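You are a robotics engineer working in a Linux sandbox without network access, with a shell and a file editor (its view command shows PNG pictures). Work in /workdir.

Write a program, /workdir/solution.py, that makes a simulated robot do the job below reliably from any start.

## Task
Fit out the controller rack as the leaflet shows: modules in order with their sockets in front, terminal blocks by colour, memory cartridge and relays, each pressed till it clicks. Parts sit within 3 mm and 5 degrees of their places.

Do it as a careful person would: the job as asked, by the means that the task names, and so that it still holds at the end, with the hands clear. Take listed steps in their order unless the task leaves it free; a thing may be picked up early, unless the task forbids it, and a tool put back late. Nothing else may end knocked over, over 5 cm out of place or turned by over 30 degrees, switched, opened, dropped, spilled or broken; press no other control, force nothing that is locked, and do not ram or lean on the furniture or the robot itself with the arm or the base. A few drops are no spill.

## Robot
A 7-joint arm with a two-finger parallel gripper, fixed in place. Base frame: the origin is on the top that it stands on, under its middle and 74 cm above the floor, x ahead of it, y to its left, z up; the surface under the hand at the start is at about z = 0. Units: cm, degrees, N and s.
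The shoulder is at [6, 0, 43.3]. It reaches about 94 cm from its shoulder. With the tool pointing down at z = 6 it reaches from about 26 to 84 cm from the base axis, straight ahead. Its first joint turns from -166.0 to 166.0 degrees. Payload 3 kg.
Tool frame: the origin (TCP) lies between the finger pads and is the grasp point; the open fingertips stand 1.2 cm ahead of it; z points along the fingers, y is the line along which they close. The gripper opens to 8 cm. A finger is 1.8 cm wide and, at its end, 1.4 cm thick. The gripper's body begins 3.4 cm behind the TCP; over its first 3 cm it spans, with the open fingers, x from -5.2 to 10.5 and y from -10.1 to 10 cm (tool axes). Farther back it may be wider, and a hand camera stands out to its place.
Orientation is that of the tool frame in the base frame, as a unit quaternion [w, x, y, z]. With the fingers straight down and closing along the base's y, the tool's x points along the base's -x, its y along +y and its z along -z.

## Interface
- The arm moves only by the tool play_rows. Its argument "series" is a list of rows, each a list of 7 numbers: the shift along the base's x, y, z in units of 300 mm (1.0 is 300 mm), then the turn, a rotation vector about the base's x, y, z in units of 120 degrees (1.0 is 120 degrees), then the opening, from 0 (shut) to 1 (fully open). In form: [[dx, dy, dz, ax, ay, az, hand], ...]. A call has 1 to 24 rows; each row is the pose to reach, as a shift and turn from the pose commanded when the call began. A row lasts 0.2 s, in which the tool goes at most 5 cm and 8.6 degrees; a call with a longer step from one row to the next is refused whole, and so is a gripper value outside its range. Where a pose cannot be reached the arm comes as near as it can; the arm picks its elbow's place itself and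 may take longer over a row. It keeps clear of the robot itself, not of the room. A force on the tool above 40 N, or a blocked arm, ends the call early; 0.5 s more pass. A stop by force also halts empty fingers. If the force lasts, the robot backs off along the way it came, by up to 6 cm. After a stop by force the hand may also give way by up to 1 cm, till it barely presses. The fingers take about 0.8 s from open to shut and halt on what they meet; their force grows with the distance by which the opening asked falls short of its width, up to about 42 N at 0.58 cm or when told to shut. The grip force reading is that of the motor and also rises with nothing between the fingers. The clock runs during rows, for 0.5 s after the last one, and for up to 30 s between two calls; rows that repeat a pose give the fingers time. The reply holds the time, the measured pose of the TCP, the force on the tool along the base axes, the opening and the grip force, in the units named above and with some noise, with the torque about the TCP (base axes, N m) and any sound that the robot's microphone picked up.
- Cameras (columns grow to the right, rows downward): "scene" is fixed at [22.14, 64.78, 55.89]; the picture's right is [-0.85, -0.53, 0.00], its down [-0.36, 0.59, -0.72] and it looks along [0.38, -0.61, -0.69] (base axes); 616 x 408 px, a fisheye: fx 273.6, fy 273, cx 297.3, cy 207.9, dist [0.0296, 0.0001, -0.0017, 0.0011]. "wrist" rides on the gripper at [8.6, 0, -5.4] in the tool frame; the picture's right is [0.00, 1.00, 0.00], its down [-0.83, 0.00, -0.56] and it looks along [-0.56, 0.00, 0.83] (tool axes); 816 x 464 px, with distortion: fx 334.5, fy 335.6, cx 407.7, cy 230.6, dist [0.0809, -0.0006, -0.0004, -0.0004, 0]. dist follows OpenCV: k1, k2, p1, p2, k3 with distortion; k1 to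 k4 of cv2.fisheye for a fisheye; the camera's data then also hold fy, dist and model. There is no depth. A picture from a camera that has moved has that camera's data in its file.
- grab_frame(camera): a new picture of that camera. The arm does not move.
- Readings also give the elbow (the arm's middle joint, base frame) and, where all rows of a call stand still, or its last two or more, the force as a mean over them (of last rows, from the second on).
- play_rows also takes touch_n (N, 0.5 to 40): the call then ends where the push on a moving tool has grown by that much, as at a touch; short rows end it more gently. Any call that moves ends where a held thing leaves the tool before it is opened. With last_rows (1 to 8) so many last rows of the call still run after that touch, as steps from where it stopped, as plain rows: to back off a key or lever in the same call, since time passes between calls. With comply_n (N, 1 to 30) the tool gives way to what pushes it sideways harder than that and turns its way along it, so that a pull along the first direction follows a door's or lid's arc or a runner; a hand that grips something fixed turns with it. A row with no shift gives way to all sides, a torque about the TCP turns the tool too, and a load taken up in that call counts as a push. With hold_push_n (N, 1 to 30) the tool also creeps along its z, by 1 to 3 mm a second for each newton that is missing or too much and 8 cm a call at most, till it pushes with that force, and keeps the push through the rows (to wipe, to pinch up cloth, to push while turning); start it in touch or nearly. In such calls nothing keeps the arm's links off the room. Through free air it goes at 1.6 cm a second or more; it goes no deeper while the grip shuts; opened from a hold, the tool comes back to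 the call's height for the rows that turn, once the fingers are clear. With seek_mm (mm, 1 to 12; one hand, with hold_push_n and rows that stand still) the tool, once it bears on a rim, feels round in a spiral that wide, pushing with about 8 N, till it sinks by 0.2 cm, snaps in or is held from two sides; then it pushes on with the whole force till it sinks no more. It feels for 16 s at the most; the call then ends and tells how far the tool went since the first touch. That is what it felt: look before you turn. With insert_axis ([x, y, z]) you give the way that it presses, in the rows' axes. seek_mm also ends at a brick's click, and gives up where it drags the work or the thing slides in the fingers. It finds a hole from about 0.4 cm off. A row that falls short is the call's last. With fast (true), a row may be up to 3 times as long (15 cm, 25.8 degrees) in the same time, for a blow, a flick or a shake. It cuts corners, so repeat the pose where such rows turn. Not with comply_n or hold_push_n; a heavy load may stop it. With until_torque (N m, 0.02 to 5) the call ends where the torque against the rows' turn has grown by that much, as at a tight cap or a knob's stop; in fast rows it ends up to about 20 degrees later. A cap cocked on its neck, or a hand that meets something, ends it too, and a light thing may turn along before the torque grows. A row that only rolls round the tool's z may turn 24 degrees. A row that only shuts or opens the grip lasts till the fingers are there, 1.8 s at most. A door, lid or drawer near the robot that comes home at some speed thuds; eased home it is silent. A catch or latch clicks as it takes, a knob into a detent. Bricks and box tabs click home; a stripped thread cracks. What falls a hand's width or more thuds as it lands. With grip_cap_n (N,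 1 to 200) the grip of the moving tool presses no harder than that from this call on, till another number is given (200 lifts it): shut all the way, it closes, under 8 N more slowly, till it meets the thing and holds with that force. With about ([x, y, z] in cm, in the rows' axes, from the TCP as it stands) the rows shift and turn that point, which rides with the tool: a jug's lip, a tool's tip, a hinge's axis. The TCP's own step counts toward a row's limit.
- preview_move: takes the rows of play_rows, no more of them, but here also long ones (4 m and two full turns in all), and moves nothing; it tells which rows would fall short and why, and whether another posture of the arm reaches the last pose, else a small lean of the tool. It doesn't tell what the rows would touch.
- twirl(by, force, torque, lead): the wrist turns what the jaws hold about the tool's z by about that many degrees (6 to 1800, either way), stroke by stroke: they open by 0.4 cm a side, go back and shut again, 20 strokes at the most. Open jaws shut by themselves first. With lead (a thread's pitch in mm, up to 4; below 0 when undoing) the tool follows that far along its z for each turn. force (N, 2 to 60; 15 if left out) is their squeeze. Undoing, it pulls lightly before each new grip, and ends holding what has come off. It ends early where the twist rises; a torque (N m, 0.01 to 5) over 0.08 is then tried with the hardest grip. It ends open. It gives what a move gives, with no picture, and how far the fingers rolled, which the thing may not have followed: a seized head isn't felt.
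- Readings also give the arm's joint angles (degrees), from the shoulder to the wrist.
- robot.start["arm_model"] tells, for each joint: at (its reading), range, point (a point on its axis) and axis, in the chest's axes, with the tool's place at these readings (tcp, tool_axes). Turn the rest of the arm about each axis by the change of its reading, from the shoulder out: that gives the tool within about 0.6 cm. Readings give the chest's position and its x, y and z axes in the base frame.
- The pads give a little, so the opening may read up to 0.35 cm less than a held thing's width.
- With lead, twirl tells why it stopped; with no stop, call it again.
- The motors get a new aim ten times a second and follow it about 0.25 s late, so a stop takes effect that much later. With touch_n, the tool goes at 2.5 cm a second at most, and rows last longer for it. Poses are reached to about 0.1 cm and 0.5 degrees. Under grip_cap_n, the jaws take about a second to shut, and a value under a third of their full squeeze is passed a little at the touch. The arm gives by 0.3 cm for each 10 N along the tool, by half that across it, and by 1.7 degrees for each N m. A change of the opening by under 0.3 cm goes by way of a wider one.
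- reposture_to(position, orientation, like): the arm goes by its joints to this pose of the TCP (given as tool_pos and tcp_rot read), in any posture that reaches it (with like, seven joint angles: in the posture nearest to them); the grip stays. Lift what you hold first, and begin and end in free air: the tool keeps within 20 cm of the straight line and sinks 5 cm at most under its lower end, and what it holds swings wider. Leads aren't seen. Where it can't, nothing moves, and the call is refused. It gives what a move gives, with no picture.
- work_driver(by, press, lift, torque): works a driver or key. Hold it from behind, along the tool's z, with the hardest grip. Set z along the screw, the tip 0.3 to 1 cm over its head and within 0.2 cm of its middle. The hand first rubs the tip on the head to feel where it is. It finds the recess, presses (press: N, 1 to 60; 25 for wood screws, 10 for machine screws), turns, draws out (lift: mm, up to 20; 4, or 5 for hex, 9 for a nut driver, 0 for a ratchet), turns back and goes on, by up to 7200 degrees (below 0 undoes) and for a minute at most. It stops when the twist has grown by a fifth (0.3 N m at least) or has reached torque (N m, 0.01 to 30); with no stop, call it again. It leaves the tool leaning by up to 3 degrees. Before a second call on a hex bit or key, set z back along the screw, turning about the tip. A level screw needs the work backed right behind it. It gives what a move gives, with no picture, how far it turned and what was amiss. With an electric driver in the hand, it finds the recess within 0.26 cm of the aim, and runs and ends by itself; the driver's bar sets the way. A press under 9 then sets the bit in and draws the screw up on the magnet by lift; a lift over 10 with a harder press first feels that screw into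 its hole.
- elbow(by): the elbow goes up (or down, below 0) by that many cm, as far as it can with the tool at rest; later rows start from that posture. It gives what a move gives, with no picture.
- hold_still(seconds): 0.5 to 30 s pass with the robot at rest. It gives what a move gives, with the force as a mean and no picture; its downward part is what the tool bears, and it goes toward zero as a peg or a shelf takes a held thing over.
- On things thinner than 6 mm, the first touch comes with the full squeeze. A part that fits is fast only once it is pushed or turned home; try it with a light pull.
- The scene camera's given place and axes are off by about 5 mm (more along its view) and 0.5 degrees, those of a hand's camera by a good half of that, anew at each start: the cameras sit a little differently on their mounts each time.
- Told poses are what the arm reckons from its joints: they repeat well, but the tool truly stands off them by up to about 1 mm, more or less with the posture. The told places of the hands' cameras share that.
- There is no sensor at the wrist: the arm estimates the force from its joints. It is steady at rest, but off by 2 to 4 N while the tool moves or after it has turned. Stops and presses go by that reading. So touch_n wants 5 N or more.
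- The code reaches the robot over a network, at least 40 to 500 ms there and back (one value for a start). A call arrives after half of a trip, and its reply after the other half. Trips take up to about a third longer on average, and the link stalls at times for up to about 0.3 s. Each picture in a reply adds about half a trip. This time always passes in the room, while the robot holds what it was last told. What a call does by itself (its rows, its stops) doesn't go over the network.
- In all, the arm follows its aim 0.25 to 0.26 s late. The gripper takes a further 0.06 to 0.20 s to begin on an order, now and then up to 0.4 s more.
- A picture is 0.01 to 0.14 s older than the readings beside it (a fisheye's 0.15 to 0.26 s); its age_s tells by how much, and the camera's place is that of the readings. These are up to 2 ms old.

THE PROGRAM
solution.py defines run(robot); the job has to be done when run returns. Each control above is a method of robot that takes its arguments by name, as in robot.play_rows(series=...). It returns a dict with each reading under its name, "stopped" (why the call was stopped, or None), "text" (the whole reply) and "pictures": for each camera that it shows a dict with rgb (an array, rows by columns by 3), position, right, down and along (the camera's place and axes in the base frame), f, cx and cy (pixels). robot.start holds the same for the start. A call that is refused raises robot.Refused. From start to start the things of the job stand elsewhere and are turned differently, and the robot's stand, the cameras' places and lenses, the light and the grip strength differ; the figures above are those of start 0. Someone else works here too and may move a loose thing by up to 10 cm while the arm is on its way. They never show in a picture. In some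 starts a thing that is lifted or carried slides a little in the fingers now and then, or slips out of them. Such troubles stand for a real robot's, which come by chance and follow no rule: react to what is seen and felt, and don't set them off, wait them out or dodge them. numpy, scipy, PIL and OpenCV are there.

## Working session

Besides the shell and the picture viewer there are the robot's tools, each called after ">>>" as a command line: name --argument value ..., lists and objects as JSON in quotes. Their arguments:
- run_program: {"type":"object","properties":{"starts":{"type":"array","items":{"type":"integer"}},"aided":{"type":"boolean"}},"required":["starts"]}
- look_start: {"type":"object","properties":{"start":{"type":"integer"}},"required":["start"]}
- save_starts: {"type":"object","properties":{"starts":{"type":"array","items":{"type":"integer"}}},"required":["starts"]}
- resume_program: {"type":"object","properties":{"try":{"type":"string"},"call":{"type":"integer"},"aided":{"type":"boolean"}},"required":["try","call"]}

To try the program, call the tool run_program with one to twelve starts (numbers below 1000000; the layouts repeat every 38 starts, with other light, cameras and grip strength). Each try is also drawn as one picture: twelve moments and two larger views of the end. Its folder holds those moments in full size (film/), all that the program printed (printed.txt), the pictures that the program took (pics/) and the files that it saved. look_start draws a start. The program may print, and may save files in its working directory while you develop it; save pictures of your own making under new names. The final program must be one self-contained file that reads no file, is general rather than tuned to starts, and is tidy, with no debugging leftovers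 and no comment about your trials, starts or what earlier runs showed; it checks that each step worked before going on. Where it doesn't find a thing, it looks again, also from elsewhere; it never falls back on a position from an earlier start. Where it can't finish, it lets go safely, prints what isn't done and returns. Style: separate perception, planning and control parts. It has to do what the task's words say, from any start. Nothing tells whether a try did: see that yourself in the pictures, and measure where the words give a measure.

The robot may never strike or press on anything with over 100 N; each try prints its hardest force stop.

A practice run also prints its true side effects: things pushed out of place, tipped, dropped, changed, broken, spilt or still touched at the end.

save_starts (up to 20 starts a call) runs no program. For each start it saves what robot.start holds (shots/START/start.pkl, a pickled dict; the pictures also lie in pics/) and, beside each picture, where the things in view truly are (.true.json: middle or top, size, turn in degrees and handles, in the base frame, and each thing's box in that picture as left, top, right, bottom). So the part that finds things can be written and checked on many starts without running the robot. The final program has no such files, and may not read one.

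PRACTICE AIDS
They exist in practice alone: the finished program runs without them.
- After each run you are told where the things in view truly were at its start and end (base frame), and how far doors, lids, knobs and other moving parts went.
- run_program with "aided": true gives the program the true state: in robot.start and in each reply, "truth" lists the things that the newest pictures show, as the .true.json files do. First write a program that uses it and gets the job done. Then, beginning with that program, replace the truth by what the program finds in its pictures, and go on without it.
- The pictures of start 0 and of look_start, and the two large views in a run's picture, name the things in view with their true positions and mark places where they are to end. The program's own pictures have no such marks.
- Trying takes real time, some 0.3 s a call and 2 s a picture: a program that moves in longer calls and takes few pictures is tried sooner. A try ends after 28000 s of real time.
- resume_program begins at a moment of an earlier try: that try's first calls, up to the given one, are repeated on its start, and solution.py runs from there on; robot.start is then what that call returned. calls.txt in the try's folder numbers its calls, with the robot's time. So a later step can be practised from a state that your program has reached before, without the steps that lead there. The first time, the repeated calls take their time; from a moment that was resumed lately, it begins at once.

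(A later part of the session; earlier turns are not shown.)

View /workdir/v/a.png

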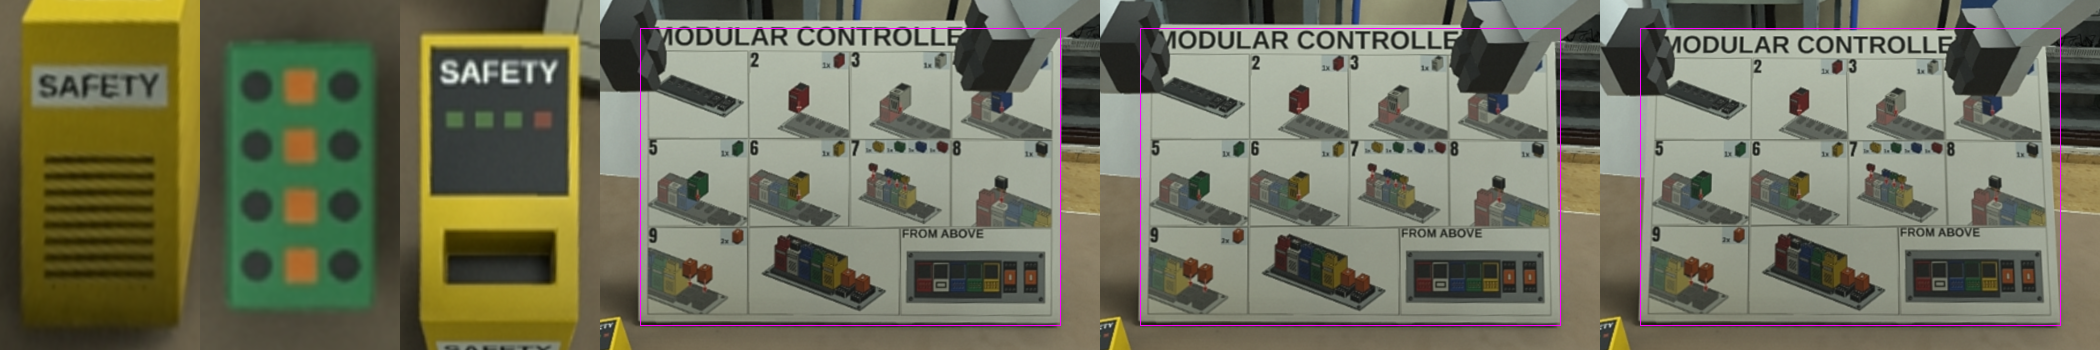

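```bash
cd /workdir; ls; cat src/a_models.py
```

```text
dev
pics
runs
shots
solution.py
src
start0
v
"""Fits out the controller rack: modules, terminal blocks, memory cartridge and relays.

Sections: geometry, models, perception, planning, control, the job.
Lengths are in cm and angles in degrees. A pose is a 4x4 matrix, in the base frame unless named otherwise.
"""
import itertools

import cv2
import numpy as np
from scipy.optimize import least_squares
from scipy.spatial.transform import Rotation

# ======================================================================================
# Geometry
# ======================================================================================

X, Y, Z = np.eye(3)
CORNER_SIGNS = np.array(list(itertools.product((-1.0, 1.0), repeat=3)))


def turn(vector):
    """Rotation matrix of a rotation vector."""
    return Rotation.from_rotvec(vector, degrees=True).as_matrix()


def turn_vector(rotation):
    return Rotation.from_matrix(rotation).as_rotvec(degrees=True)


def make_pose(rotation=np.eye(3), position=(0, 0, 0)):
    pose = np.eye(4)
    pose[:3, :3], pose[:3, 3] = rotation, position
    return pose


def shifted(pose, offset):
    """The pose (or stack of poses) moved along the base axes."""
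    pose = pose.copy()
    pose[..., :3, 3] += offset
    return pose


def invert(pose):
    return make_pose(pose[:3, :3].T, -pose[:3, :3].T @ pose[:3, 3])


def apply(pose, points):
    return np.asarray(points, float) @ pose[:3, :3].T + pose[:3, 3]


def length(vectors):
    return np.linalg.norm(vectors, axis=-1)


def unit(vectors):
    return vectors / (length(vectors)[..., None] + 1e-12)


def angle_between(a, b):
    return np.degrees(np.arccos(np.clip((a * b).sum(-1), -1, 1)))


def pose_gap(a, b, point=(0, 0, 0)):
    """Distance (at a point given in their own frame) and angle between two poses."""
    return length(apply(a, point) - apply(b, point)), length(turn_vector(a[:3, :3] @ b[:3, :3].T))


def ramp(value, zero, one):
    return np.clip((value - zero) / (one - zero), 0, 1)


# ======================================================================================
# Models
# ======================================================================================

RED, ORANGE, YELLOW, GREEN, BLUE, LIGHT, DARK, BLACK, SHADE, TABLE, ANY = range(11)
PRINT_THICKNESS = 0.06


def box(x, y, z, tone=ANY, rounding=0.0):
    """A box of one tone; each extent is a (from, to) pair or a half width about zero."""
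    spans = np.array([(-e, e) if np.isscalar(e) else sorted(e) for e in (x, y, z)], float)
    return spans.mean(1), (spans[:, 1] - spans[:, 0]) / 2, tone, rounding


class Shape:
    """Boxes in a common frame. The first is the body; very thin ones stand for prints and openings."""

    def __init__(self, boxes):
        self.boxes = list(boxes)
        self.centres, self.halves, self.tones, self.roundings = map(np.array, zip(*self.boxes))
        self.solid = 2 * self.halves.min(1) > PRINT_THICKNESS
        low, high = (self.centres - self.halves).min(0), (self.centres + self.halves).max(0)
        self.middle, self.size, self.radius = (low + high) / 2, high - low, length(high - low) / 2
        self.corners = (self.centres[:, None] + CORNER_SIGNS * self.halves[:, None])[self.solid].reshape(-1, 3)
        self._edges = None

    def trace(self, origin, rays):
        """Distance along each ray to the first box that it hits (inf for none), and that box's tone."""
        inverse = (1 / np.where(abs(rays) < 1e-9, 1e-9, rays)).astype(np.float32)
        enter, leave = np.float32(0), np.float32(np.inf)
        for axis in range(3):
            middle = (self.centres[:, axis, None] - origin[axis]).astype(np.float32) * inverse[:, axis]
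            half = self.halves[:, axis, None].astype(np.float32) * abs(inverse[:, axis])
            enter, leave = np.maximum(enter, middle - half), np.minimum(leave, middle + half)
        depths = np.where(enter < leave, enter, np.inf)
        depth = depths.min(0)
        return depth, np.where(np.isfinite(depth), self.tones[depths.argmin(0)], ANY)

    def edges(self):
        """Short pieces of all edges: middles, half spans, the two faces' normals and the rounding."""
        if self._edges is None:
            pieces = []
            step = np.clip(self.radius / 7, 0.3, 0.8)
            for (centre, half, tone, rounding), solid in zip(self.boxes, self.solid):
                if not solid and tone == ANY:
                    continue
                thin = half.argmin()
                facing = np.eye(3)[thin] * np.sign(centre[thin] - self.centres[0, thin])
                for along, one, other in itertools.product(range(3), (-1, 1), (-1, 1)):
                    first, second = np.eye(3)[along - 1] * one, np.eye(3)[along - 2] * other
                    middle = centre + (first + second) * half
                    if not solid:
                        if along == thin or (first + second) @ facing < 0:
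                            continue
                        first = second = facing
                    reach = half[along] - min(0.12, half[along] / 2)
                    count = max(1, round(2 * reach / step))
                    span = np.eye(3)[along] * reach / count
                    pieces += [(middle + span * (2 * k + 1 - count), span, first, second, rounding)
                               for k in range(count)]
            self._edges = [np.array(column) for column in zip(*pieces)]
        return self._edges

    def resting(self, rotation, place, level):
        """The pose with this rotation that has its middle over `place` and its lowest corner at `level`."""
        middle = rotation @ self.middle
        lowest = (self.corners @ rotation[2]).min()
        return make_pose(rotation, (place[0] - middle[0], place[1] - middle[1], level - lowest))


class Thing:
    """A shape somewhere in the room; the pose is None while its place is unknown."""

    def __init__(self, shape, pose=None):
        self.shape, self.pose = shape, pose

    @property
    def middle(self):
        return apply(self.pose, self.shape.middle)

    def trace(self, origin, rays):
        depth, tone = np.full(len(rays), np.inf), np.full(len(rays), ANY)
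        offset = self.middle - origin
        near = offset @ offset - np.maximum(rays @ offset, 0) ** 2 < self.shape.radius ** 2
        if near.any():
            depth[near], tone[near] = self.shape.trace(apply(invert(self.pose), origin), rays[near] @ self.pose[:3, :3])
        return depth, tone


class Part(Thing):
    """A thing to be fitted. Its frame lies under its middle, and `seat` is where that goes in the rack."""

    def __init__(self, name, shape, seat, reversible, needs=None):
        super().__init__(shape)
        self.name, self.seat, self.reversible, self.needs = name, np.array(seat), reversible, needs
        self.seated = False
        self.sighting = np.inf  # effective distance from which its pose was measured


def module_shape(tone, socket_width, socket_length):
    return Shape([box(1.6, 2.9, (0, 6.2), tone, 0.05),
                  box(1.39, (-0.39, 2.6), (6.19, 6.21), DARK),
                  box(socket_width / 2, (SOCKET_Y - socket_length / 2, SOCKET_Y + socket_length / 2),
                      (6.19, 6.205), SHADE),
                  box(1.3, (-2.91, -2.89), (4.6, 5.4), LIGHT),
                  box(1.1, (-2.91, -2.89), (0.9, 3.7)),
                  box(0.8, (-0.5, 2.3), (-0.005, 0.01), SHADE)])


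def block_shape(tone):
    return Shape([box(1.35, 0.75, (0.6, 2.5), tone, 0.12),
                  box(1.09, 0.49, (0, 0.65), tone, 0.04),
                  box(1.1, 0.62, (2.49, 2.505))]
                 + [box((x - 0.16, x + 0.16), 0.16, (2.49, 2.53), ORANGE) for x in (-0.9, -0.3, 0.3, 0.9)])


# The rack's x runs from slot 1 to the relays, and its y from the front to the back.
SLOT_X = -10.4 + 3.4 * np.arange(5)
RELAY_X = (7.0, 11.2)
SOCKET_Y = -1.6
BACKPLANE_TOP, MODULE_TOP = 1.4, 7.6
PLUG_LENGTH = 0.7

RACK = Shape([box(13.97, 5.17, (0, 0.37), LIGHT, 0.08),
              box((-12.4, 5.2), (-4.2, 3.4), (0.35, BACKPLANE_TOP), DARK, 0.19)]
             + [box((x - 0.7, x + 0.7), (-0.4, 2.2), (BACKPLANE_TOP, 2.05), DARK, 0.06) for x in SLOT_X]
             + [box((x - 1.385, x + 1.385), 3.18, (0.35, 1.95), DARK) for x in RELAY_X]
             + [box((x - 0.74, x + 0.74), 0.95, (1.94, 1.955), SHADE) for x in RELAY_X])
CARTRIDGE = Shape([box(1.1, 0.6, (0.7, 2.7), BLACK, 0.16),
                   box(0.76, 0.44, (0, 0.75), ANY, 0.04),
                   box(0.8, 0.36, (2.69, 2.715), LIGHT)])
RELAY = Shape([box(1.1, 1.4, (0.95, 4.1), ORANGE, 0.15),
               box(1.1, 1.4, (0.6, 0.97), BLACK, 0.02),
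               box(0.72, 0.88, (0, 0.62)),
               box(0.3, 0.6, (4.09, 4.12), LIGHT)])

# The leaflet's frame lies in its leaning sheet, at the middle of the lower edge.
LEAFLET_LEAN = turn(X * 62)
LEAFLET = Shape([box(21, (0, 29.7), (-0.2, 0), LIGHT)])
LEAFLET_FOOT = Shape([box(21, (0, 2), (0, 0.1), LIGHT), box(24, (-3, 0), (0, 0.1), TABLE),
                      box((-24, -21), (0, 1), (0, 0.1), TABLE), box((21, 24), (0, 1), (0, 0.1), TABLE),
                      box(24, (2, 3), (0, 0.1))])
LEAFLET_WITH_STAND = Shape([box(21.3, (-0.3, 30), (-4, 0.3)), box(21.3, (0, 25), (-11, 0)),
                            box(21.3, (0, 17), (-17, 0))])

# The robot's own stand: mounting plate, column, first link and camera mast.
ROBOT_STAND = Shape([box((-20, 15), (-12.7, 21.8), (6.5, 10.1)), box(9.5, 9.5, (0, 6.5)),
                     box((-10, 13.5), 8, (10, 50)), box((-21, -10), (11, 22), (10, 90))])


def make_steps():
    """The leaflet's steps in order; the parts of one step may go in any order."""
    layout = (("power supply", RED, "red"), ("processor", LIGHT, None), ("input", BLUE, "blue"),
              ("output", GREEN, "green"), ("safety", YELLOW, "yellow"))
    modules, blocks, cartridges = [], [], []
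    for x, (name, tone, colour) in zip(SLOT_X, layout):
        shape = module_shape(tone, 2.27, 1.08) if colour else module_shape(tone, 1.62, 0.96)
        module = Part(f"{name} module", shape, (x, 0, BACKPLANE_TOP), False, modules[-1] if modules else None)
        modules.append(module)
        if colour:
            blocks.append(Part(f"{colour} terminal block", block_shape(tone), (x, SOCKET_Y, MODULE_TOP - 0.6),
                               True, module))
        else:
            cartridges.append(Part("memory cartridge", CARTRIDGE, (x, SOCKET_Y, MODULE_TOP - 0.7), True, module))
    relays = [Part(f"relay K{k + 1}", RELAY, (x, 0, BACKPLANE_TOP), True) for k, x in enumerate(RELAY_X)]
    return [[module] for module in modules] + [blocks, cartridges, relays]


# The hand in the tool frame, with a little room to spare: body, upper body, bracket, camera, its stalk, wrist.
HAND_BODY = [box(2.3, 10.3, (-7, -3.25)), box(3.2, 10.6, (-11.5, -7)), box((-5.3, -2), 1.7, (-10, -4.5)),
             box((7.4, 9.8), 1.7, (-8.5, -4.6)), box((2, 10.7), 1.7, (-10, -5.6)), box(4.7, (-9, 4.7), (-16, -10))]
PAD_AHEAD = 0.3  # from the TCP to the middle of the pads


def finger_boxes(opening, spare=0.0):
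    sections = ((0.9, 0.0, 1.5, -0.65, 1.2), (1.0, 0.6, 2.1, -2.0, -0.65), (1.05, 0.9, 2.65, -3.4, -2.0))
    return [box(width + spare, (side * (opening / 2 + inner), side * (opening / 2 + outer + spare)),
                (back - spare, front + spare))
            for side in (-1, 1) for width, inner, outer, back, front in sections]


UPRIGHT = np.eye(3)
ON_A_SIDE = [turn(X * 90), turn(Y * 90), turn(X * -90), turn(Y * -90)]
UPSIDE_DOWN = turn(X * 180)


def quarter_turns_from_upright(pose):
    return int(round(angle_between(pose[:3, 2], Z) / 90))
```

```bash
cd /workdir; cat src/b_perception.py; cat dev/build.sh; cat dev/u.py; cat dev/layouts.py; cat dev/basic.py; cat dev/t1.py
```

```text
# ======================================================================================
# Perception
# ======================================================================================

# For each coloured tone: its hue, the hue's tolerance and the saturation from which it counts.
HUES = {RED: (0, 10, 0.28), ORANGE: (22, 10, 0.42), YELLOW: (47, 11, 0.44), GREEN: (132, 30, 0.18),
        BLUE: (225, 18, 0.26)}
TABLE_CHROMA = np.array([0.19, -0.19], np.float32)  # log red/green and log blue/green
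EDGE_STEP = 0.5  # px between the samples across an edge


def sample(image, pixels, interpolation=cv2.INTER_LINEAR):
    """The image's values at a grid of pixel places."""
    return cv2.remap(image, pixels.astype(np.float32), None, interpolation, borderMode=cv2.BORDER_REPLICATE)


class Camera:
    """The wrist camera: its lens, its place on the tool and its colour balance."""

    def __init__(self, picture, tool, opening):
        self.height, self.width = picture["rgb"].shape[:2]
        self.focal = np.array([picture["f"], picture.get("fy", picture["f"])], float)
        self.centre = np.array([picture["cx"], picture["cy"]], float)
        self.distortion = np.array(picture.get("dist", np.zeros(5)), float)
        axes = np.column_stack([picture[key] for key in ("right", "down", "along")])
        self.told_mount = invert(tool) @ make_pose(turn(turn_vector(axes)), picture["position"])
        self.mount = self.told_mount
        shanks = [[(0.5, side * (opening / 2 + y), z) for y in np.linspace(1.3, 1.7, 9)]
                  for side in (-1, 1) for z in np.linspace(-2.0, -1.5, 9)]
        pixels = self.project(apply(invert(self.mount), shanks))
        white = np.median(sample(np.asarray(picture["rgb"], np.float32), pixels), axis=(0, 1)) + 1
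        self.gains = (white.mean() / white).astype(np.float32)
        self.table_chroma, self.table_value = TABLE_CHROMA, float(white.mean())

    def project(self, points):
        """Pixels of points in the camera's frame; those behind it land far outside the picture."""
        flat = points[..., :2] / np.maximum(points[..., 2:], 1e-3)
        flat = flat / np.maximum(length(flat)[..., None] / 2.5, 1)
        x, y = flat[..., 0], flat[..., 1]
        k1, k2, p1, p2, k3 = self.distortion
        r2 = x * x + y * y
        radial = 1 + r2 * (k1 + r2 * (k2 + r2 * k3))
        bent = np.stack([x * radial + 2 * p1 * x * y + p2 * (r2 + 2 * x * x),
                         y * radial + p1 * (r2 + 2 * y * y) + 2 * p2 * x * y], -1)
        return bent * self.focal + self.centre

    def rays(self, pixels):
        bent = (np.asarray(pixels, float).reshape(-1, 1, 2) - self.centre) / self.focal
        flat = cv2.undistortPoints(bent, np.eye(3), self.distortion).reshape(-1, 2)
        return unit(np.column_stack([flat, np.ones(len(flat))]))

    def tone_maps(self, image):
        """For each tone, how well each pixel of a balanced image shows it (0 to 255)."""
        smooth = cv2.GaussianBlur(image, (0, 0), 0.9) + 1
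        hue, saturation, value = cv2.split(cv2.cvtColor(smooth, cv2.COLOR_RGB2HSV))
        chroma = np.log(smooth[..., ::2] / smooth[..., 1:2])
        table = length(chroma[::4, ::4] - TABLE_CHROMA) < 0.09
        if table.mean() > 0.08:
            self.table_chroma = np.median(chroma[::4, ::4][table], axis=0)
            self.table_value = float(np.median(value[::4, ::4][table]))
        brightness = np.log(value / self.table_value)
        brownness = chroma @ self.table_chroma / (self.table_chroma @ self.table_chroma)
        grey = ramp(brownness, 0.7, 0.5) * ramp(saturation, 0.38, 0.26)
        bright = 1 / (1 + np.exp(-(brightness + 0.22) / 0.16))
        black = ramp(brightness, -0.7, -1.0) * ramp(saturation, 0.55, 0.4)
        maps = {tone: ramp(abs((hue - centre + 180) % 360 - 180), 1.3 * width, 0.7 * width)
                * ramp(saturation, least, least + 0.12) for tone, (centre, width, least) in HUES.items()}
        maps[LIGHT] = grey * np.sqrt(bright)
        maps[DARK] = np.maximum(grey * np.sqrt(1 - bright), black)
        maps[BLACK] = np.maximum(grey * (1 - bright), black)
        maps[SHADE] = 1 - bright
        maps[TABLE] = ramp(length(chroma - self.table_chroma), 0.16, 0.09) * (1 - black)
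        maps[ANY] = np.full_like(value, 0.5)
        return np.stack([(255 * maps[tone]).astype(np.uint8) for tone in range(ANY + 1)])


class View:
    """One wrist picture with the tool pose at which it was taken."""

    def __init__(self, camera, picture, tool, opening):
        self.camera, self.tool = camera, tool
        self.image = np.asarray(picture["rgb"], np.float32) * camera.gains
        self.maps = camera.tone_maps(self.image)
        self.fingers = Thing(Shape(finger_boxes(opening, spare=0.1)), tool)

    @property
    def pose(self):
        return self.tool @ self.camera.mount

    @property
    def eye(self):
        return self.pose[:3, 3]

    def project(self, points):
        return self.camera.project(apply(invert(self.pose), points))

    def rays(self, pixels):
        return self.camera.rays(pixels) @ self.pose[:3, :3].T

    def contains(self, pixels, border=0):
        limit = np.array([self.camera.width, self.camera.height]) - 1 - border
        return ((pixels >= border) & (pixels <= limit)).all(-1)

    def shows(self, tones, pixels):
        """How well the pixels show the tones, from 0 to 1."""
        columns = np.clip(np.rint(pixels[..., 0]), 0, self.camera.width - 1).astype(int)
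        rows = np.clip(np.rint(pixels[..., 1]), 0, self.camera.height - 1).astype(int)
        return self.maps[tones, rows, columns] / np.float32(255)

    def depth_of(self, things, rays):
        """Distance along each ray to the fingers or the nearest of the things."""
        eye = self.eye
        return np.min([thing.trace(eye, rays)[0] for thing in [self.fingers, *things]], axis=0)

    def sees(self, points, things):
        offsets = points - self.eye
        return self.contains(self.project(points)) & (self.depth_of(things, unit(offsets)) > length(offsets))

    def scale_at(self, point):
        """Pixels per cm."""
        return self.camera.focal[0] / max((point - self.eye) @ self.pose[:3, 2], 4.0)


def tone_weights(shape, tones, covered):
    """For a drawn shape, weights that reward each tone where it is due, and punish the body's tone around it."""
    width = max(2, round(0.11 * np.sqrt(covered.sum())))
    rim = cv2.dilate(covered.astype(np.uint8), np.ones((2 * width + 1,) * 2, np.uint8)).astype(bool) & ~covered
    weights = {tone: (tones == tone) / np.sqrt((tones == tone).sum() + 0.1 * covered.sum() + 1)
               for tone in set(shape.tones) - {ANY}}
    weights[shape.tones[0]] = weights[shape.tones[0]] - rim / np.sqrt(rim.sum() + 1)
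    total = sum(abs(weight).sum() for weight in weights.values()) + 1e-9
    return {tone: (weight / total).astype(np.float32) for tone, weight in weights.items()}


def agreement(thing, view, others):
    """How well the picture's tones agree with the thing (-1 to 1), and the share of it that is in sight."""
    eye = view.eye
    ahead = unit(thing.middle - eye)
    right = unit(np.cross(view.pose[:3, 1], ahead))
    steps = np.linspace(-1.25, 1.25, 64) * thing.shape.radius
    points = thing.middle + steps[None, :, None] * right + steps[:, None, None] * np.cross(ahead, right)
    rays, pixels = unit(points - eye).reshape(-1, 3), view.project(points)
    inside = view.contains(pixels)
    if not inside.any():
        return 0.0, 0.0
    depth, tones = (a.reshape(inside.shape) for a in thing.trace(eye, rays))
    covered = np.isfinite(depth)
    behind = view.depth_of(others, rays).reshape(inside.shape)
    open_ = inside & (behind > np.where(covered, depth - 0.3, length(thing.middle - eye)))
    score = seen = 0.0
    for tone, weight in tone_weights(thing.shape, tones, covered).items():
        score += (weight * (2 * view.shows(tone, pixels) - 1))[open_].sum()
        seen += abs(weight)[open_].sum()
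    return score / (seen + 1e-6), (open_ & covered).sum() / max(covered.sum(), 1)


def search(shape, rotations, view, place, level, reach, others, count=1):
    """Slides drawings of the shape over a level around a place; returns the best (score, pose) pairs."""
    eye = view.eye
    centre = np.array([place[0], place[1], level + shape.size.min() / 2])
    stretch = min(length(centre - eye) / max(eye[2] - centre[2], 1), 2.5) if shape.radius < 10 else 1
    cell = min(shape.radius * np.sqrt(stretch) / 15, 0.6)
    inner, outer = int(1.25 * shape.radius * stretch / cell), int(reach / cell)
    steps = cell * np.arange(-inner - outer, inner + outer + 1)
    points = centre + steps[None, :, None] * X + steps[:, None, None] * Y
    pixels = view.project(points)
    open_ = view.sees(points.reshape(-1, 3), others).reshape(pixels.shape[:2])
    evidence = {tone: ((sample(view.maps[tone], pixels) / 127.5 - 1) * open_).astype(np.float32)
                for tone in set(shape.tones) - {ANY}}
    window = points[outer:outer + 2 * inner + 1, outer:outer + 2 * inner + 1]
    rays = unit(window - eye).reshape(-1, 3)
    found = []
    for rotation in rotations:
        pose = shape.resting(rotation, place, level)
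        depth, tones = (a.reshape(window.shape[:2]) for a in Thing(shape, pose).trace(eye, rays))
        scores = sum(cv2.matchTemplate(evidence[tone], weight, cv2.TM_CCORR)
                     for tone, weight in tone_weights(shape, tones, np.isfinite(depth)).items())
        _, best, _, (column, row) = cv2.minMaxLoc(scores)
        found.append((best, shifted(pose, cell * np.array([column - outer, row - outer, 0]))))
    distinct = []
    for score, pose in sorted(found, key=lambda pair: -pair[0]):
        if len(distinct) < count and all(pose_gap(pose, other)[1] > 25 for _, other in distinct):
            distinct.append((score, pose))
    return distinct


def visible_edges(thing, view, others):
    """Edge pieces in sight: their points, pixels, half spans and normals in the picture, and the tones beside them."""
    middles, spans, first, second, rounding = thing.shape.edges()
    eye = view.eye
    towards = unit(apply(invert(thing.pose), eye) - middles)
    a, b = (towards * first).sum(1, keepdims=True), (towards * second).sum(1, keepdims=True)
    outward = unit(np.where(a * b < 0, first * abs(b) + second * abs(a), first + second))
    points = apply(thing.pose, middles + rounding[:, None] * (outward - first - second))
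    spans = spans @ thing.pose[:3, :3].T
    pixels = view.project(points)
    along = (view.project(points + spans) - view.project(points - spans)) / 2
    least, most = np.minimum(a, b)[:, 0], np.maximum(a, b)[:, 0]
    keep = np.flatnonzero(view.contains(pixels, 5) & (length(along) > 0.6) & (most > 0.08)
                          & ((least < 0) | (least > 0.2)))
    if len(keep):
        offsets = apply(thing.pose, middles[keep]) - eye
        keep = keep[thing.trace(eye, unit(offsets))[0] > length(offsets) - 0.06]
    if not len(keep):
        return None
    points, pixels, along = points[keep], pixels[keep], along[keep]
    normals = unit(along[:, ::-1] * (1, -1))
    clear, tones = np.ones(len(keep), bool), []
    for side in (-1, 1):
        tones.append(thing.trace(eye, view.rays(pixels + side * 1.5 * normals))[1])
        clear &= view.depth_of(others, view.rays(pixels + side * 2.5 * normals)) > length(points - eye) - 0.3
    return [array[clear] for array in (points, pixels, along, normals, *tones)] if clear.any() else None


def edge_evidence(thing, view, others, offsets, pivot, axes):
    """For each edge piece in sight: how it moves with the pose, and the contrast and merit at each offset across it."""
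    edges = visible_edges(thing, view, others)
    if edges is None:
        return None
    points, pixels, along, normals, before, after = edges
    wide = np.concatenate([offsets[0] - EDGE_STEP * np.arange(3, 0, -1), offsets,
                           offsets[-1] + EDGE_STEP * np.arange(1, 4)])
    line = pixels[:, None] + wide[None, :, None] * normals[:, None]
    colours = np.mean([sample(view.image, line + k * along[:, None], cv2.INTER_CUBIC)
                       for k in np.linspace(-0.9, 0.9, 5)], axis=0)
    contrast = length(colours[:, 5:-1] + colours[:, 4:-2] - colours[:, 2:-4] - colours[:, 1:-5]) / 2
    change = view.shows(after[:, None], line) - view.shows(before[:, None], line)
    fitting = np.clip(0.4 + 1.5 * (change[:, 6:] - change[:, :-6]), 0.05, 1)
    strength = np.maximum(contrast - 3, 0)
    slope = np.column_stack([((view.project(points + 0.01 * axis) - pixels) * normals).sum(1) / 0.01
                             for axis in np.eye(3)])
    motion = np.hstack([slope @ axes, np.radians(np.cross(points - pivot, slope)) @ axes])
    return motion, contrast, fitting * strength / (strength + 12)


def coarse_step(motion, merit, offsets, spread):
    """The pose change, drawn from within the spread, that lays the most edge pieces on likely edges."""
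    random = np.random.default_rng(0)
    rows = np.arange(0, len(motion), 1 + len(motion) // 250)
    best = np.zeros(6)
    for narrowing, blur in ((1, 2.5), (0.35, 1.5), (0.12, 1.0)):
        soft = cv2.GaussianBlur(merit[rows].astype(np.float32), (15, 1), blur)
        steps = np.vstack([best, best + narrowing * spread * random.standard_normal((2000, 6))])
        columns = np.rint((steps @ motion[rows].T - offsets[0]) / EDGE_STEP).astype(int)
        within = np.clip(columns, 0, len(offsets) - 1)
        scores = (soft[np.arange(len(rows)), within] * (within == columns)).mean(1)
        best = steps[(scores - 0.002 * ((steps / spread) ** 2).sum(1)).argmax()]
    return best


def fit_edges(thing, views, spread, others, axes=np.eye(3)):
    """Refines a pose on the edges in the views; returns it with the share of edge pieces that were found.

    `spread` is the uncertainty of the given pose: three shifts along `axes` and three turns about them.
    """
    spread = np.maximum(np.array(spread, float), 1e-4)
    pivot = thing.middle
    scale = max(view.scale_at(pivot) for view in views)
    first_reach = np.clip(2 * scale * (spread[:3].max() + np.radians(spread[3:].max()) * thing.shape.radius / 2), 4, 30)

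    def changed(by):
        rotation = turn(axes @ by[3:])
        return make_pose(rotation, pivot + axes @ by[:3] - rotation @ pivot) @ thing.pose

    change, support = np.zeros(6), 0.0
    for stage, reach in enumerate((int(first_reach), 4, 3)):
        offsets = np.arange(-reach, reach + 0.1, EDGE_STEP)
        moved = Thing(thing.shape, changed(change))
        evidence = [edge_evidence(moved, view, others, offsets, moved.middle, axes) for view in views]
        evidence = [found for found in evidence if found is not None]
        if not evidence:
            return thing.pose, 0.0
        motion, contrast, merit = (np.vstack(column) for column in zip(*evidence))
        left, middle, right = contrast[:, :-2], contrast[:, 1:-1], contrast[:, 2:]
        peaks = merit[:, 1:-1] * ((middle > left) & (middle >= right))
        places = offsets[1:-1] + EDGE_STEP * np.clip((right - left) / (2 * abs(2 * middle - left - right) + 1e-6), -1, 1)
        step = coarse_step(motion, merit, offsets, spread) if stage == 0 else np.zeros(6)
        rows = np.arange(len(motion))
        for tolerance in (1.5, 1.0, 0.7):
            misses = places - (motion @ step)[:, None]
            weights = peaks / (1 + (misses / tolerance) ** 2) ** 1.5
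            chosen = weights.argmax(1)
            weighted = 2 * motion.T * weights[rows, chosen]
            step = np.linalg.solve(weighted @ motion + np.diag(spread ** -2),
                                   weighted @ places[rows, chosen] - change / spread ** 2)
        change += step
        support = ((abs(misses[rows, chosen]) < 1.0) & (peaks[rows, chosen] > 0.08)).sum() / (len(rows) + 3)
    return changed(change), support


def headings(step, full=360):
    return [turn(Z * angle) for angle in np.arange(0, full, step)]


def ground_point(view, pixel, level):
    ray = view.rays(pixel)[0]
    return view.eye + ray * (level - view.eye[2]) / min(ray[2], -0.1)


def find_rack(view):
    """The rack's pose if the view shows it well enough, else None."""
    place = ground_point(view, view.camera.centre, 0)
    stand = [Thing(ROBOT_STAND, np.eye(4))]
    for _, rough in search(RACK, headings(5), view, place, 0, 55, stand, count=3):
        rotations = [turn(Z * angle) @ rough[:3, :3] for angle in (-4, -2, 0, 2, 4)]
        pose = search(RACK, rotations, view, rough[:3, 3], 0, 3, stand)[0][1]
        best = None
        for ends in (np.eye(4), make_pose(turn(Z * 180))):
            fitted, _ = fit_edges(Thing(RACK, pose @ ends), [view], (0.5, 0.5, 0.15, 0, 0, 1.2), stand)
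            fitted, support = fit_edges(Thing(RACK, fitted), [view], (0.1, 0.1, 0.2, 0.4, 0.4, 0.3), stand)
            score, seen = agreement(Thing(RACK, fitted), view, stand)
            if score > 0.3 and seen > 0.5 and support > 0.5 and (best is None or support > best[0]):
                best = support, fitted
        if best:
            heading = np.degrees(np.arctan2(best[1][1, 0], best[1][0, 0]))
            return make_pose(turn(Z * heading), best[1][:3, 3] * (1, 1, 0))
    return None


def calibrate(camera, views, rack_pose, others):
    """Finds the camera's true mount from views of the rack; returns the rack's pose, or None with too few good views."""
    marks = np.array([(x, y, 1) for x in (-11, 11) for y in (-3, 3)], float)
    sightings = []
    for view in views:
        pose, _ = fit_edges(Thing(RACK, rack_pose), [view], (0.45, 0.45, 0.2, 0, 0, 0.5), others)
        pose, support = fit_edges(Thing(RACK, pose), [view], (0.15, 0.15, 0.3, 0.6, 0.6, 0.4), others)
        if support > 0.55 and agreement(Thing(RACK, pose), view, others)[1] > 0.6:
            seen = apply(invert(view.pose) @ pose, marks)
            sightings.append((view.tool, seen, 0.002 * length(seen).mean()))
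    if len(sightings) < 3:
        return None

    def unpack(values):
        return (camera.told_mount @ make_pose(turn(values[3:6]), values[:3]),
                rack_pose @ make_pose(turn(Z * values[9]), values[6:9]))

    def errors(values):
        mount, rack = unpack(values)
        misses = [((apply(tool @ mount, seen) - apply(rack, marks)) / noise).ravel() for tool, seen, noise in sightings]
        return np.concatenate(misses + [values[:6] / 0.5, [rack[2, 3] / 0.04]])

    camera.mount, rack_pose = unpack(least_squares(errors, np.zeros(10), loss="soft_l1").x)
    return rack_pose


def find_leaflet(views, rack, others):
    """The pose of the leaflet, which stands behind the rack and faces it, or None."""
    level = rack.pose[2, 3]
    rotations = [turn(Z * angle) @ rack.pose[:3, :3] for angle in range(-45, 46, 3)]
    rough = [search(LEAFLET_FOOT, rotations, view, apply(rack.pose, (0, 25, 0)), level, 35, others)[0] for view in views]
    best = 0.3, None
    for _, foot in sorted(rough, key=lambda pair: -pair[0])[:3]:
        pose = foot @ make_pose(LEAFLET_LEAN, (0, 0, 0.15))
        for spread in ((1.5, 0.5, 0, 0, 0, 1.5), (0.4, 0.2, 0.1, 0.5, 0, 0.5)):
            pose, support = fit_edges(Thing(LEAFLET, pose), views, spread, others, foot[:3, :3])
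        if support > best[0]:
            best = support, pose
    return best[1]


def unexplained_patches(view, known):
    """For each tone, the (pixel, area in px) of the patches that no known thing accounts for."""
    stride = 3
    pixels = np.stack(np.meshgrid(np.arange(1, view.camera.width, stride), np.arange(1, view.camera.height, stride)), -1)
    rays, eye = view.rays(pixels), view.eye
    nearest, due = np.full(len(rays), np.inf), np.full(len(rays), TABLE)
    for thing in [view.fingers, *known]:
        depth, tones = thing.trace(eye, rays)
        due[depth < nearest] = tones[depth < nearest]
        nearest = np.minimum(nearest, depth)
    due = due.reshape(pixels.shape[:2])
    greys = (LIGHT, DARK, BLACK)
    patches = {}
    for tone in (*HUES, LIGHT, BLACK):
        alike = (tone,) if tone in HUES else greys
        explained = cv2.dilate(np.isin(due, (*alike, SHADE, ANY)).astype(np.uint8), np.ones((5, 5), np.uint8))
        shown = np.max([view.shows(other, pixels) for other in alike], axis=0) > 0.55
        mask = cv2.morphologyEx((shown & (explained == 0)).astype(np.uint8), cv2.MORPH_CLOSE, np.ones((3, 3), np.uint8))
        mask = cv2.morphologyEx(mask, cv2.MORPH_OPEN, np.ones((2, 2), np.uint8))
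        _, _, stats, centres = cv2.connectedComponentsWithStats(mask)
        patches[tone] = [(stride * centre, stride ** 2 * area) for centre, area in zip(centres[1:], stats[1:, 4])]
    return patches
cd /workdir; python3 - <<'P'
import glob
open('solution.py','w').write('\n\n'.join(open(f).read() for f in sorted(glob.glob('src/*.py'))))
P
cp solution.py dev/sol.py
import pickle,cv2,numpy as np,sys,json,glob,os
sys.path.insert(0,'/workdir/dev');sys.path.insert(0,'/workdir')
from montage import montage
np.set_printoptions(precision=3,suppress=True,linewidth=160)
def L(run,n): return pickle.load(open(f'/workdir/runs/{run}/{n}.pkl','rb'))['pictures']['wrist']
def bgr(p): return np.ascontiguousarray(p['rgb'][...,::-1])
def proj(p,X):
    X=np.asarray(X,float);d=X-p['position'];z=d@p['along'];x=d@p['right']/z;y=d@p['down']/z
    k1,k2,p1,p2,k3=p['dist'];r=x*x+y*y;f=1+k1*r+k2*r*r+k3*r**3
    return np.stack([p['cx']+p['f']*(x*f+2*p1*x*y+p2*(r+2*x*x)),p['cy']+p['fy']*(y*f+p1*(r+2*y*y)+2*p2*x*y)],-1)
def rect(p,c,ex,ey,w,h,res):
    u=(np.arange(int(w*res))+.5)/res-w/2;v=(np.arange(int(h*res))+.5)/res-h/2
    X=np.array(c,float)+u[None,:,None]*np.array(ex)-v[:,None,None]*np.array(ey)
    m=proj(p,X).astype(np.float32)
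    return cv2.remap(bgr(p),m[...,0],m[...,1],cv2.INTER_CUBIC)
def top(p,c,yaw,w,h,res):
    a=np.radians(yaw);return rect(p,c,[np.cos(a),np.sin(a),0],[-np.sin(a),np.cos(a),0],w,h,res)
import json,pickle,cv2,numpy as np,sys
sys.path.insert(0,'dev')
from montage import montage
def truth(s):
    T={}
    for c in ('wrist','scene'):
        for t in json.load(open(f'shots/{s}/pics/000_{c}.true.json'))['things']:
            T[(t['name'],tuple(t['centre']))]=t
    return list(T.values())
COL={'power':(0,0,220),'processor':(130,130,130),'input':(220,60,0),'output':(0,160,0),'safety':(0,200,220),'red':(0,0,220),'blue':(220,60,0),'green':(0,160,0),'yellow':(0,200,220),'memory':(0,0,0),'relay':(0,120,255),'leaflet':(200,0,200)}
if __name__=='__main__':
  ims=[]
  for s in range(40):
    d=pickle.load(open(f'shots/{s}/start.pkl','rb'))
    k=3.4
    im=np.full((450,450,3),255,np.uint8)
    T=truth(s)
    c=np.mean([t['centre'][:2] for t in T],0)*0.8
    P=lambda p:(int(225-(p[1]-c[1])*k),int(225-(p[0]-c[0])*k))
    cv2.circle(im,P((6,0)),int(8*k),(0,0,0),1)
    cv2.circle(im,P((6,0)),int(78*k),(200,200,200),1)
    cv2.circle(im,P((6,0)),int(20*k),(200,200,200),1)
    cv2.drawMarker(im,P(d['tool_pos']),(0,0,0),0,10)
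    for t in T:
        a=np.radians(t['yaw']);R=np.array([[np.cos(a),-np.sin(a)],[np.sin(a),np.cos(a)]])
        q=[P(np.array(t['centre'][:2])+R@(np.array(t['size'][:2])/2*x)) for x in ((1,1),(1,-1),(-1,-1),(-1,1))]
        cv2.polylines(im,[np.array(q)],True,COL[t['name'].split()[0]],1)
        cv2.line(im,q[1],q[2],COL[t['name'].split()[0]],3)
    cv2.rectangle(im,(0,0),(449,449),(0,0,0))
    ims.append(im)
  cv2.imwrite('v/l0.png',montage(ims[:20],5,0.85,list(range(20))))
  cv2.imwrite('v/l1.png',montage(ims[20:],5,0.85,list(range(20,40))))
import numpy as np, pickle
from scipy.spatial.transform import Rotation as Rot
def quat_R(q): return Rot.from_quat([q[1],q[2],q[3],q[0]]).as_matrix()
def Rz(d): return Rot.from_euler('z',d,degrees=True).as_matrix()
DOWN=np.diag([-1.,1,-1])
def toolR(yaw,pitch=0,roll=0): return Rz(yaw)@DOWN@Rot.from_euler('y',pitch,degrees=True).as_matrix()@Rot.from_euler('x',roll,degrees=True).as_matrix()
class Arm:
    def __init__(s,robot):
        s.r=robot; s.last=robot.start
        s.p=np.array(robot.start['tool_pos'],float); s.R=quat_R(robot.start['tcp_rot']); s.g=1.0; s.n=0
    def go(s,p,R=None,g=None,v=4.5,w=8.0,**kw):
        p=np.array(p,float); R=s.R if R is None else R
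        if g is not None: s.g=g
        while True:
            d=p-s.p; rv=Rot.from_matrix(R@s.R.T).as_rotvec(degrees=True)
            n=max(1,int(np.ceil(max(np.linalg.norm(d)/v,np.linalg.norm(rv)/w))))
            m=min(n,24)
            rows=[[*(d*k/n/30),*(rv*k/n/120),s.g] for k in range(1,m+1)]
            s.last=s.r.play_rows(series=[[float(x) for x in r] for r in rows],**kw)
            s.p=s.p+d*m/n; s.R=Rot.from_rotvec(rv*m/n,degrees=True).as_matrix()@s.R
            if s.last['stopped'] or 'commanded' in s.last['text'] or np.linalg.norm(s.p-s.last['tool_pos'])>1.5:
                print('STOP',s.p,s.brief()); s.p=np.array(s.last['tool_pos']); s.R=quat_R(s.last['tcp_rot']); return s.last
            if m==n: return s.last
    def snap(s,name,cam='wrist'):
        r=s.r.grab_frame(camera=cam); r['state']={k:v for k,v in s.last.items() if k!='pictures'}; pickle.dump(r,open(f'{name}.pkl','wb')); return r
    def look(s,name,t,dist,yaw,pitch,v=-8):
        R=toolR(yaw,pitch); a=np.radians(34.2+v)
        cam=np.array(t,float)-dist*(R@np.array([-np.sin(a),0,np.cos(a)]))
        p=cam-R@np.array([8.6,0,-5.4]); r=s.go(p,R); print(name,p.round(2),r['tool_pos'],r['joint angles']); s.snap(name)
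    def grip(s,w,**kw):
        s.g=w/8; s.last=s.r.play_rows(series=[[0,0,0,0,0,0,s.g]],**kw); return s.last
    def brief(s):
        return ' | '.join(l for l in s.last['text'].splitlines() if not l.startswith(('chest','elbow','joints allow')))
from u import *
import time
from sol import *
from layouts import truth
from basic import quat_R
from scipy.spatial.transform import Rotation
racks={}
for s in range(40):
    d=pickle.load(open(f'shots/{s}/start.pkl','rb'));p=d['pictures']['wrist'];T=make_pose(quat_R(d['tcp_rot']),d['tool_pos'])
    t=time.time();cam=Camera(p,T,d['opening']);v=View(cam,p,T,d['opening']);t1=time.time()
    r=find_rack(v);t2=time.time();o=''
    if r is not None:
        racks[s]=r
        f,sup=fit_edges(Thing(RACK,r),[v],(.3,.3,.3,.4,.4,.3),[])
        o=f'{r[:2,3]} {np.degrees(np.arctan2(r[1,0],r[0,0])):.1f} sup {sup:.2f} {np.array(agreement(Thing(RACK,f),v,[]))}'
        l=find_leaflet([v],Thing(RACK,r),[Thing(RACK,r)])
        tl=[(t['centre'],t['yaw']) for t in truth(s) if t['name']=='leaflet']
        if l is not None: o+=f' L {(l[:3,3]+9.65*np.cross(Z,l[:3,0])).round(1)} {np.degrees(np.arctan2(l[1,0],l[0,0])):.1f} {angle_between(l[:3,2],Z):.1f}'
        o+=f' {tl}'
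    print(s,cam.table_chroma,'%.2f %.2f'%(t1-t,t2-t1),o)
pickle.dump(racks,open('dev/racks.pkl','wb'))
```

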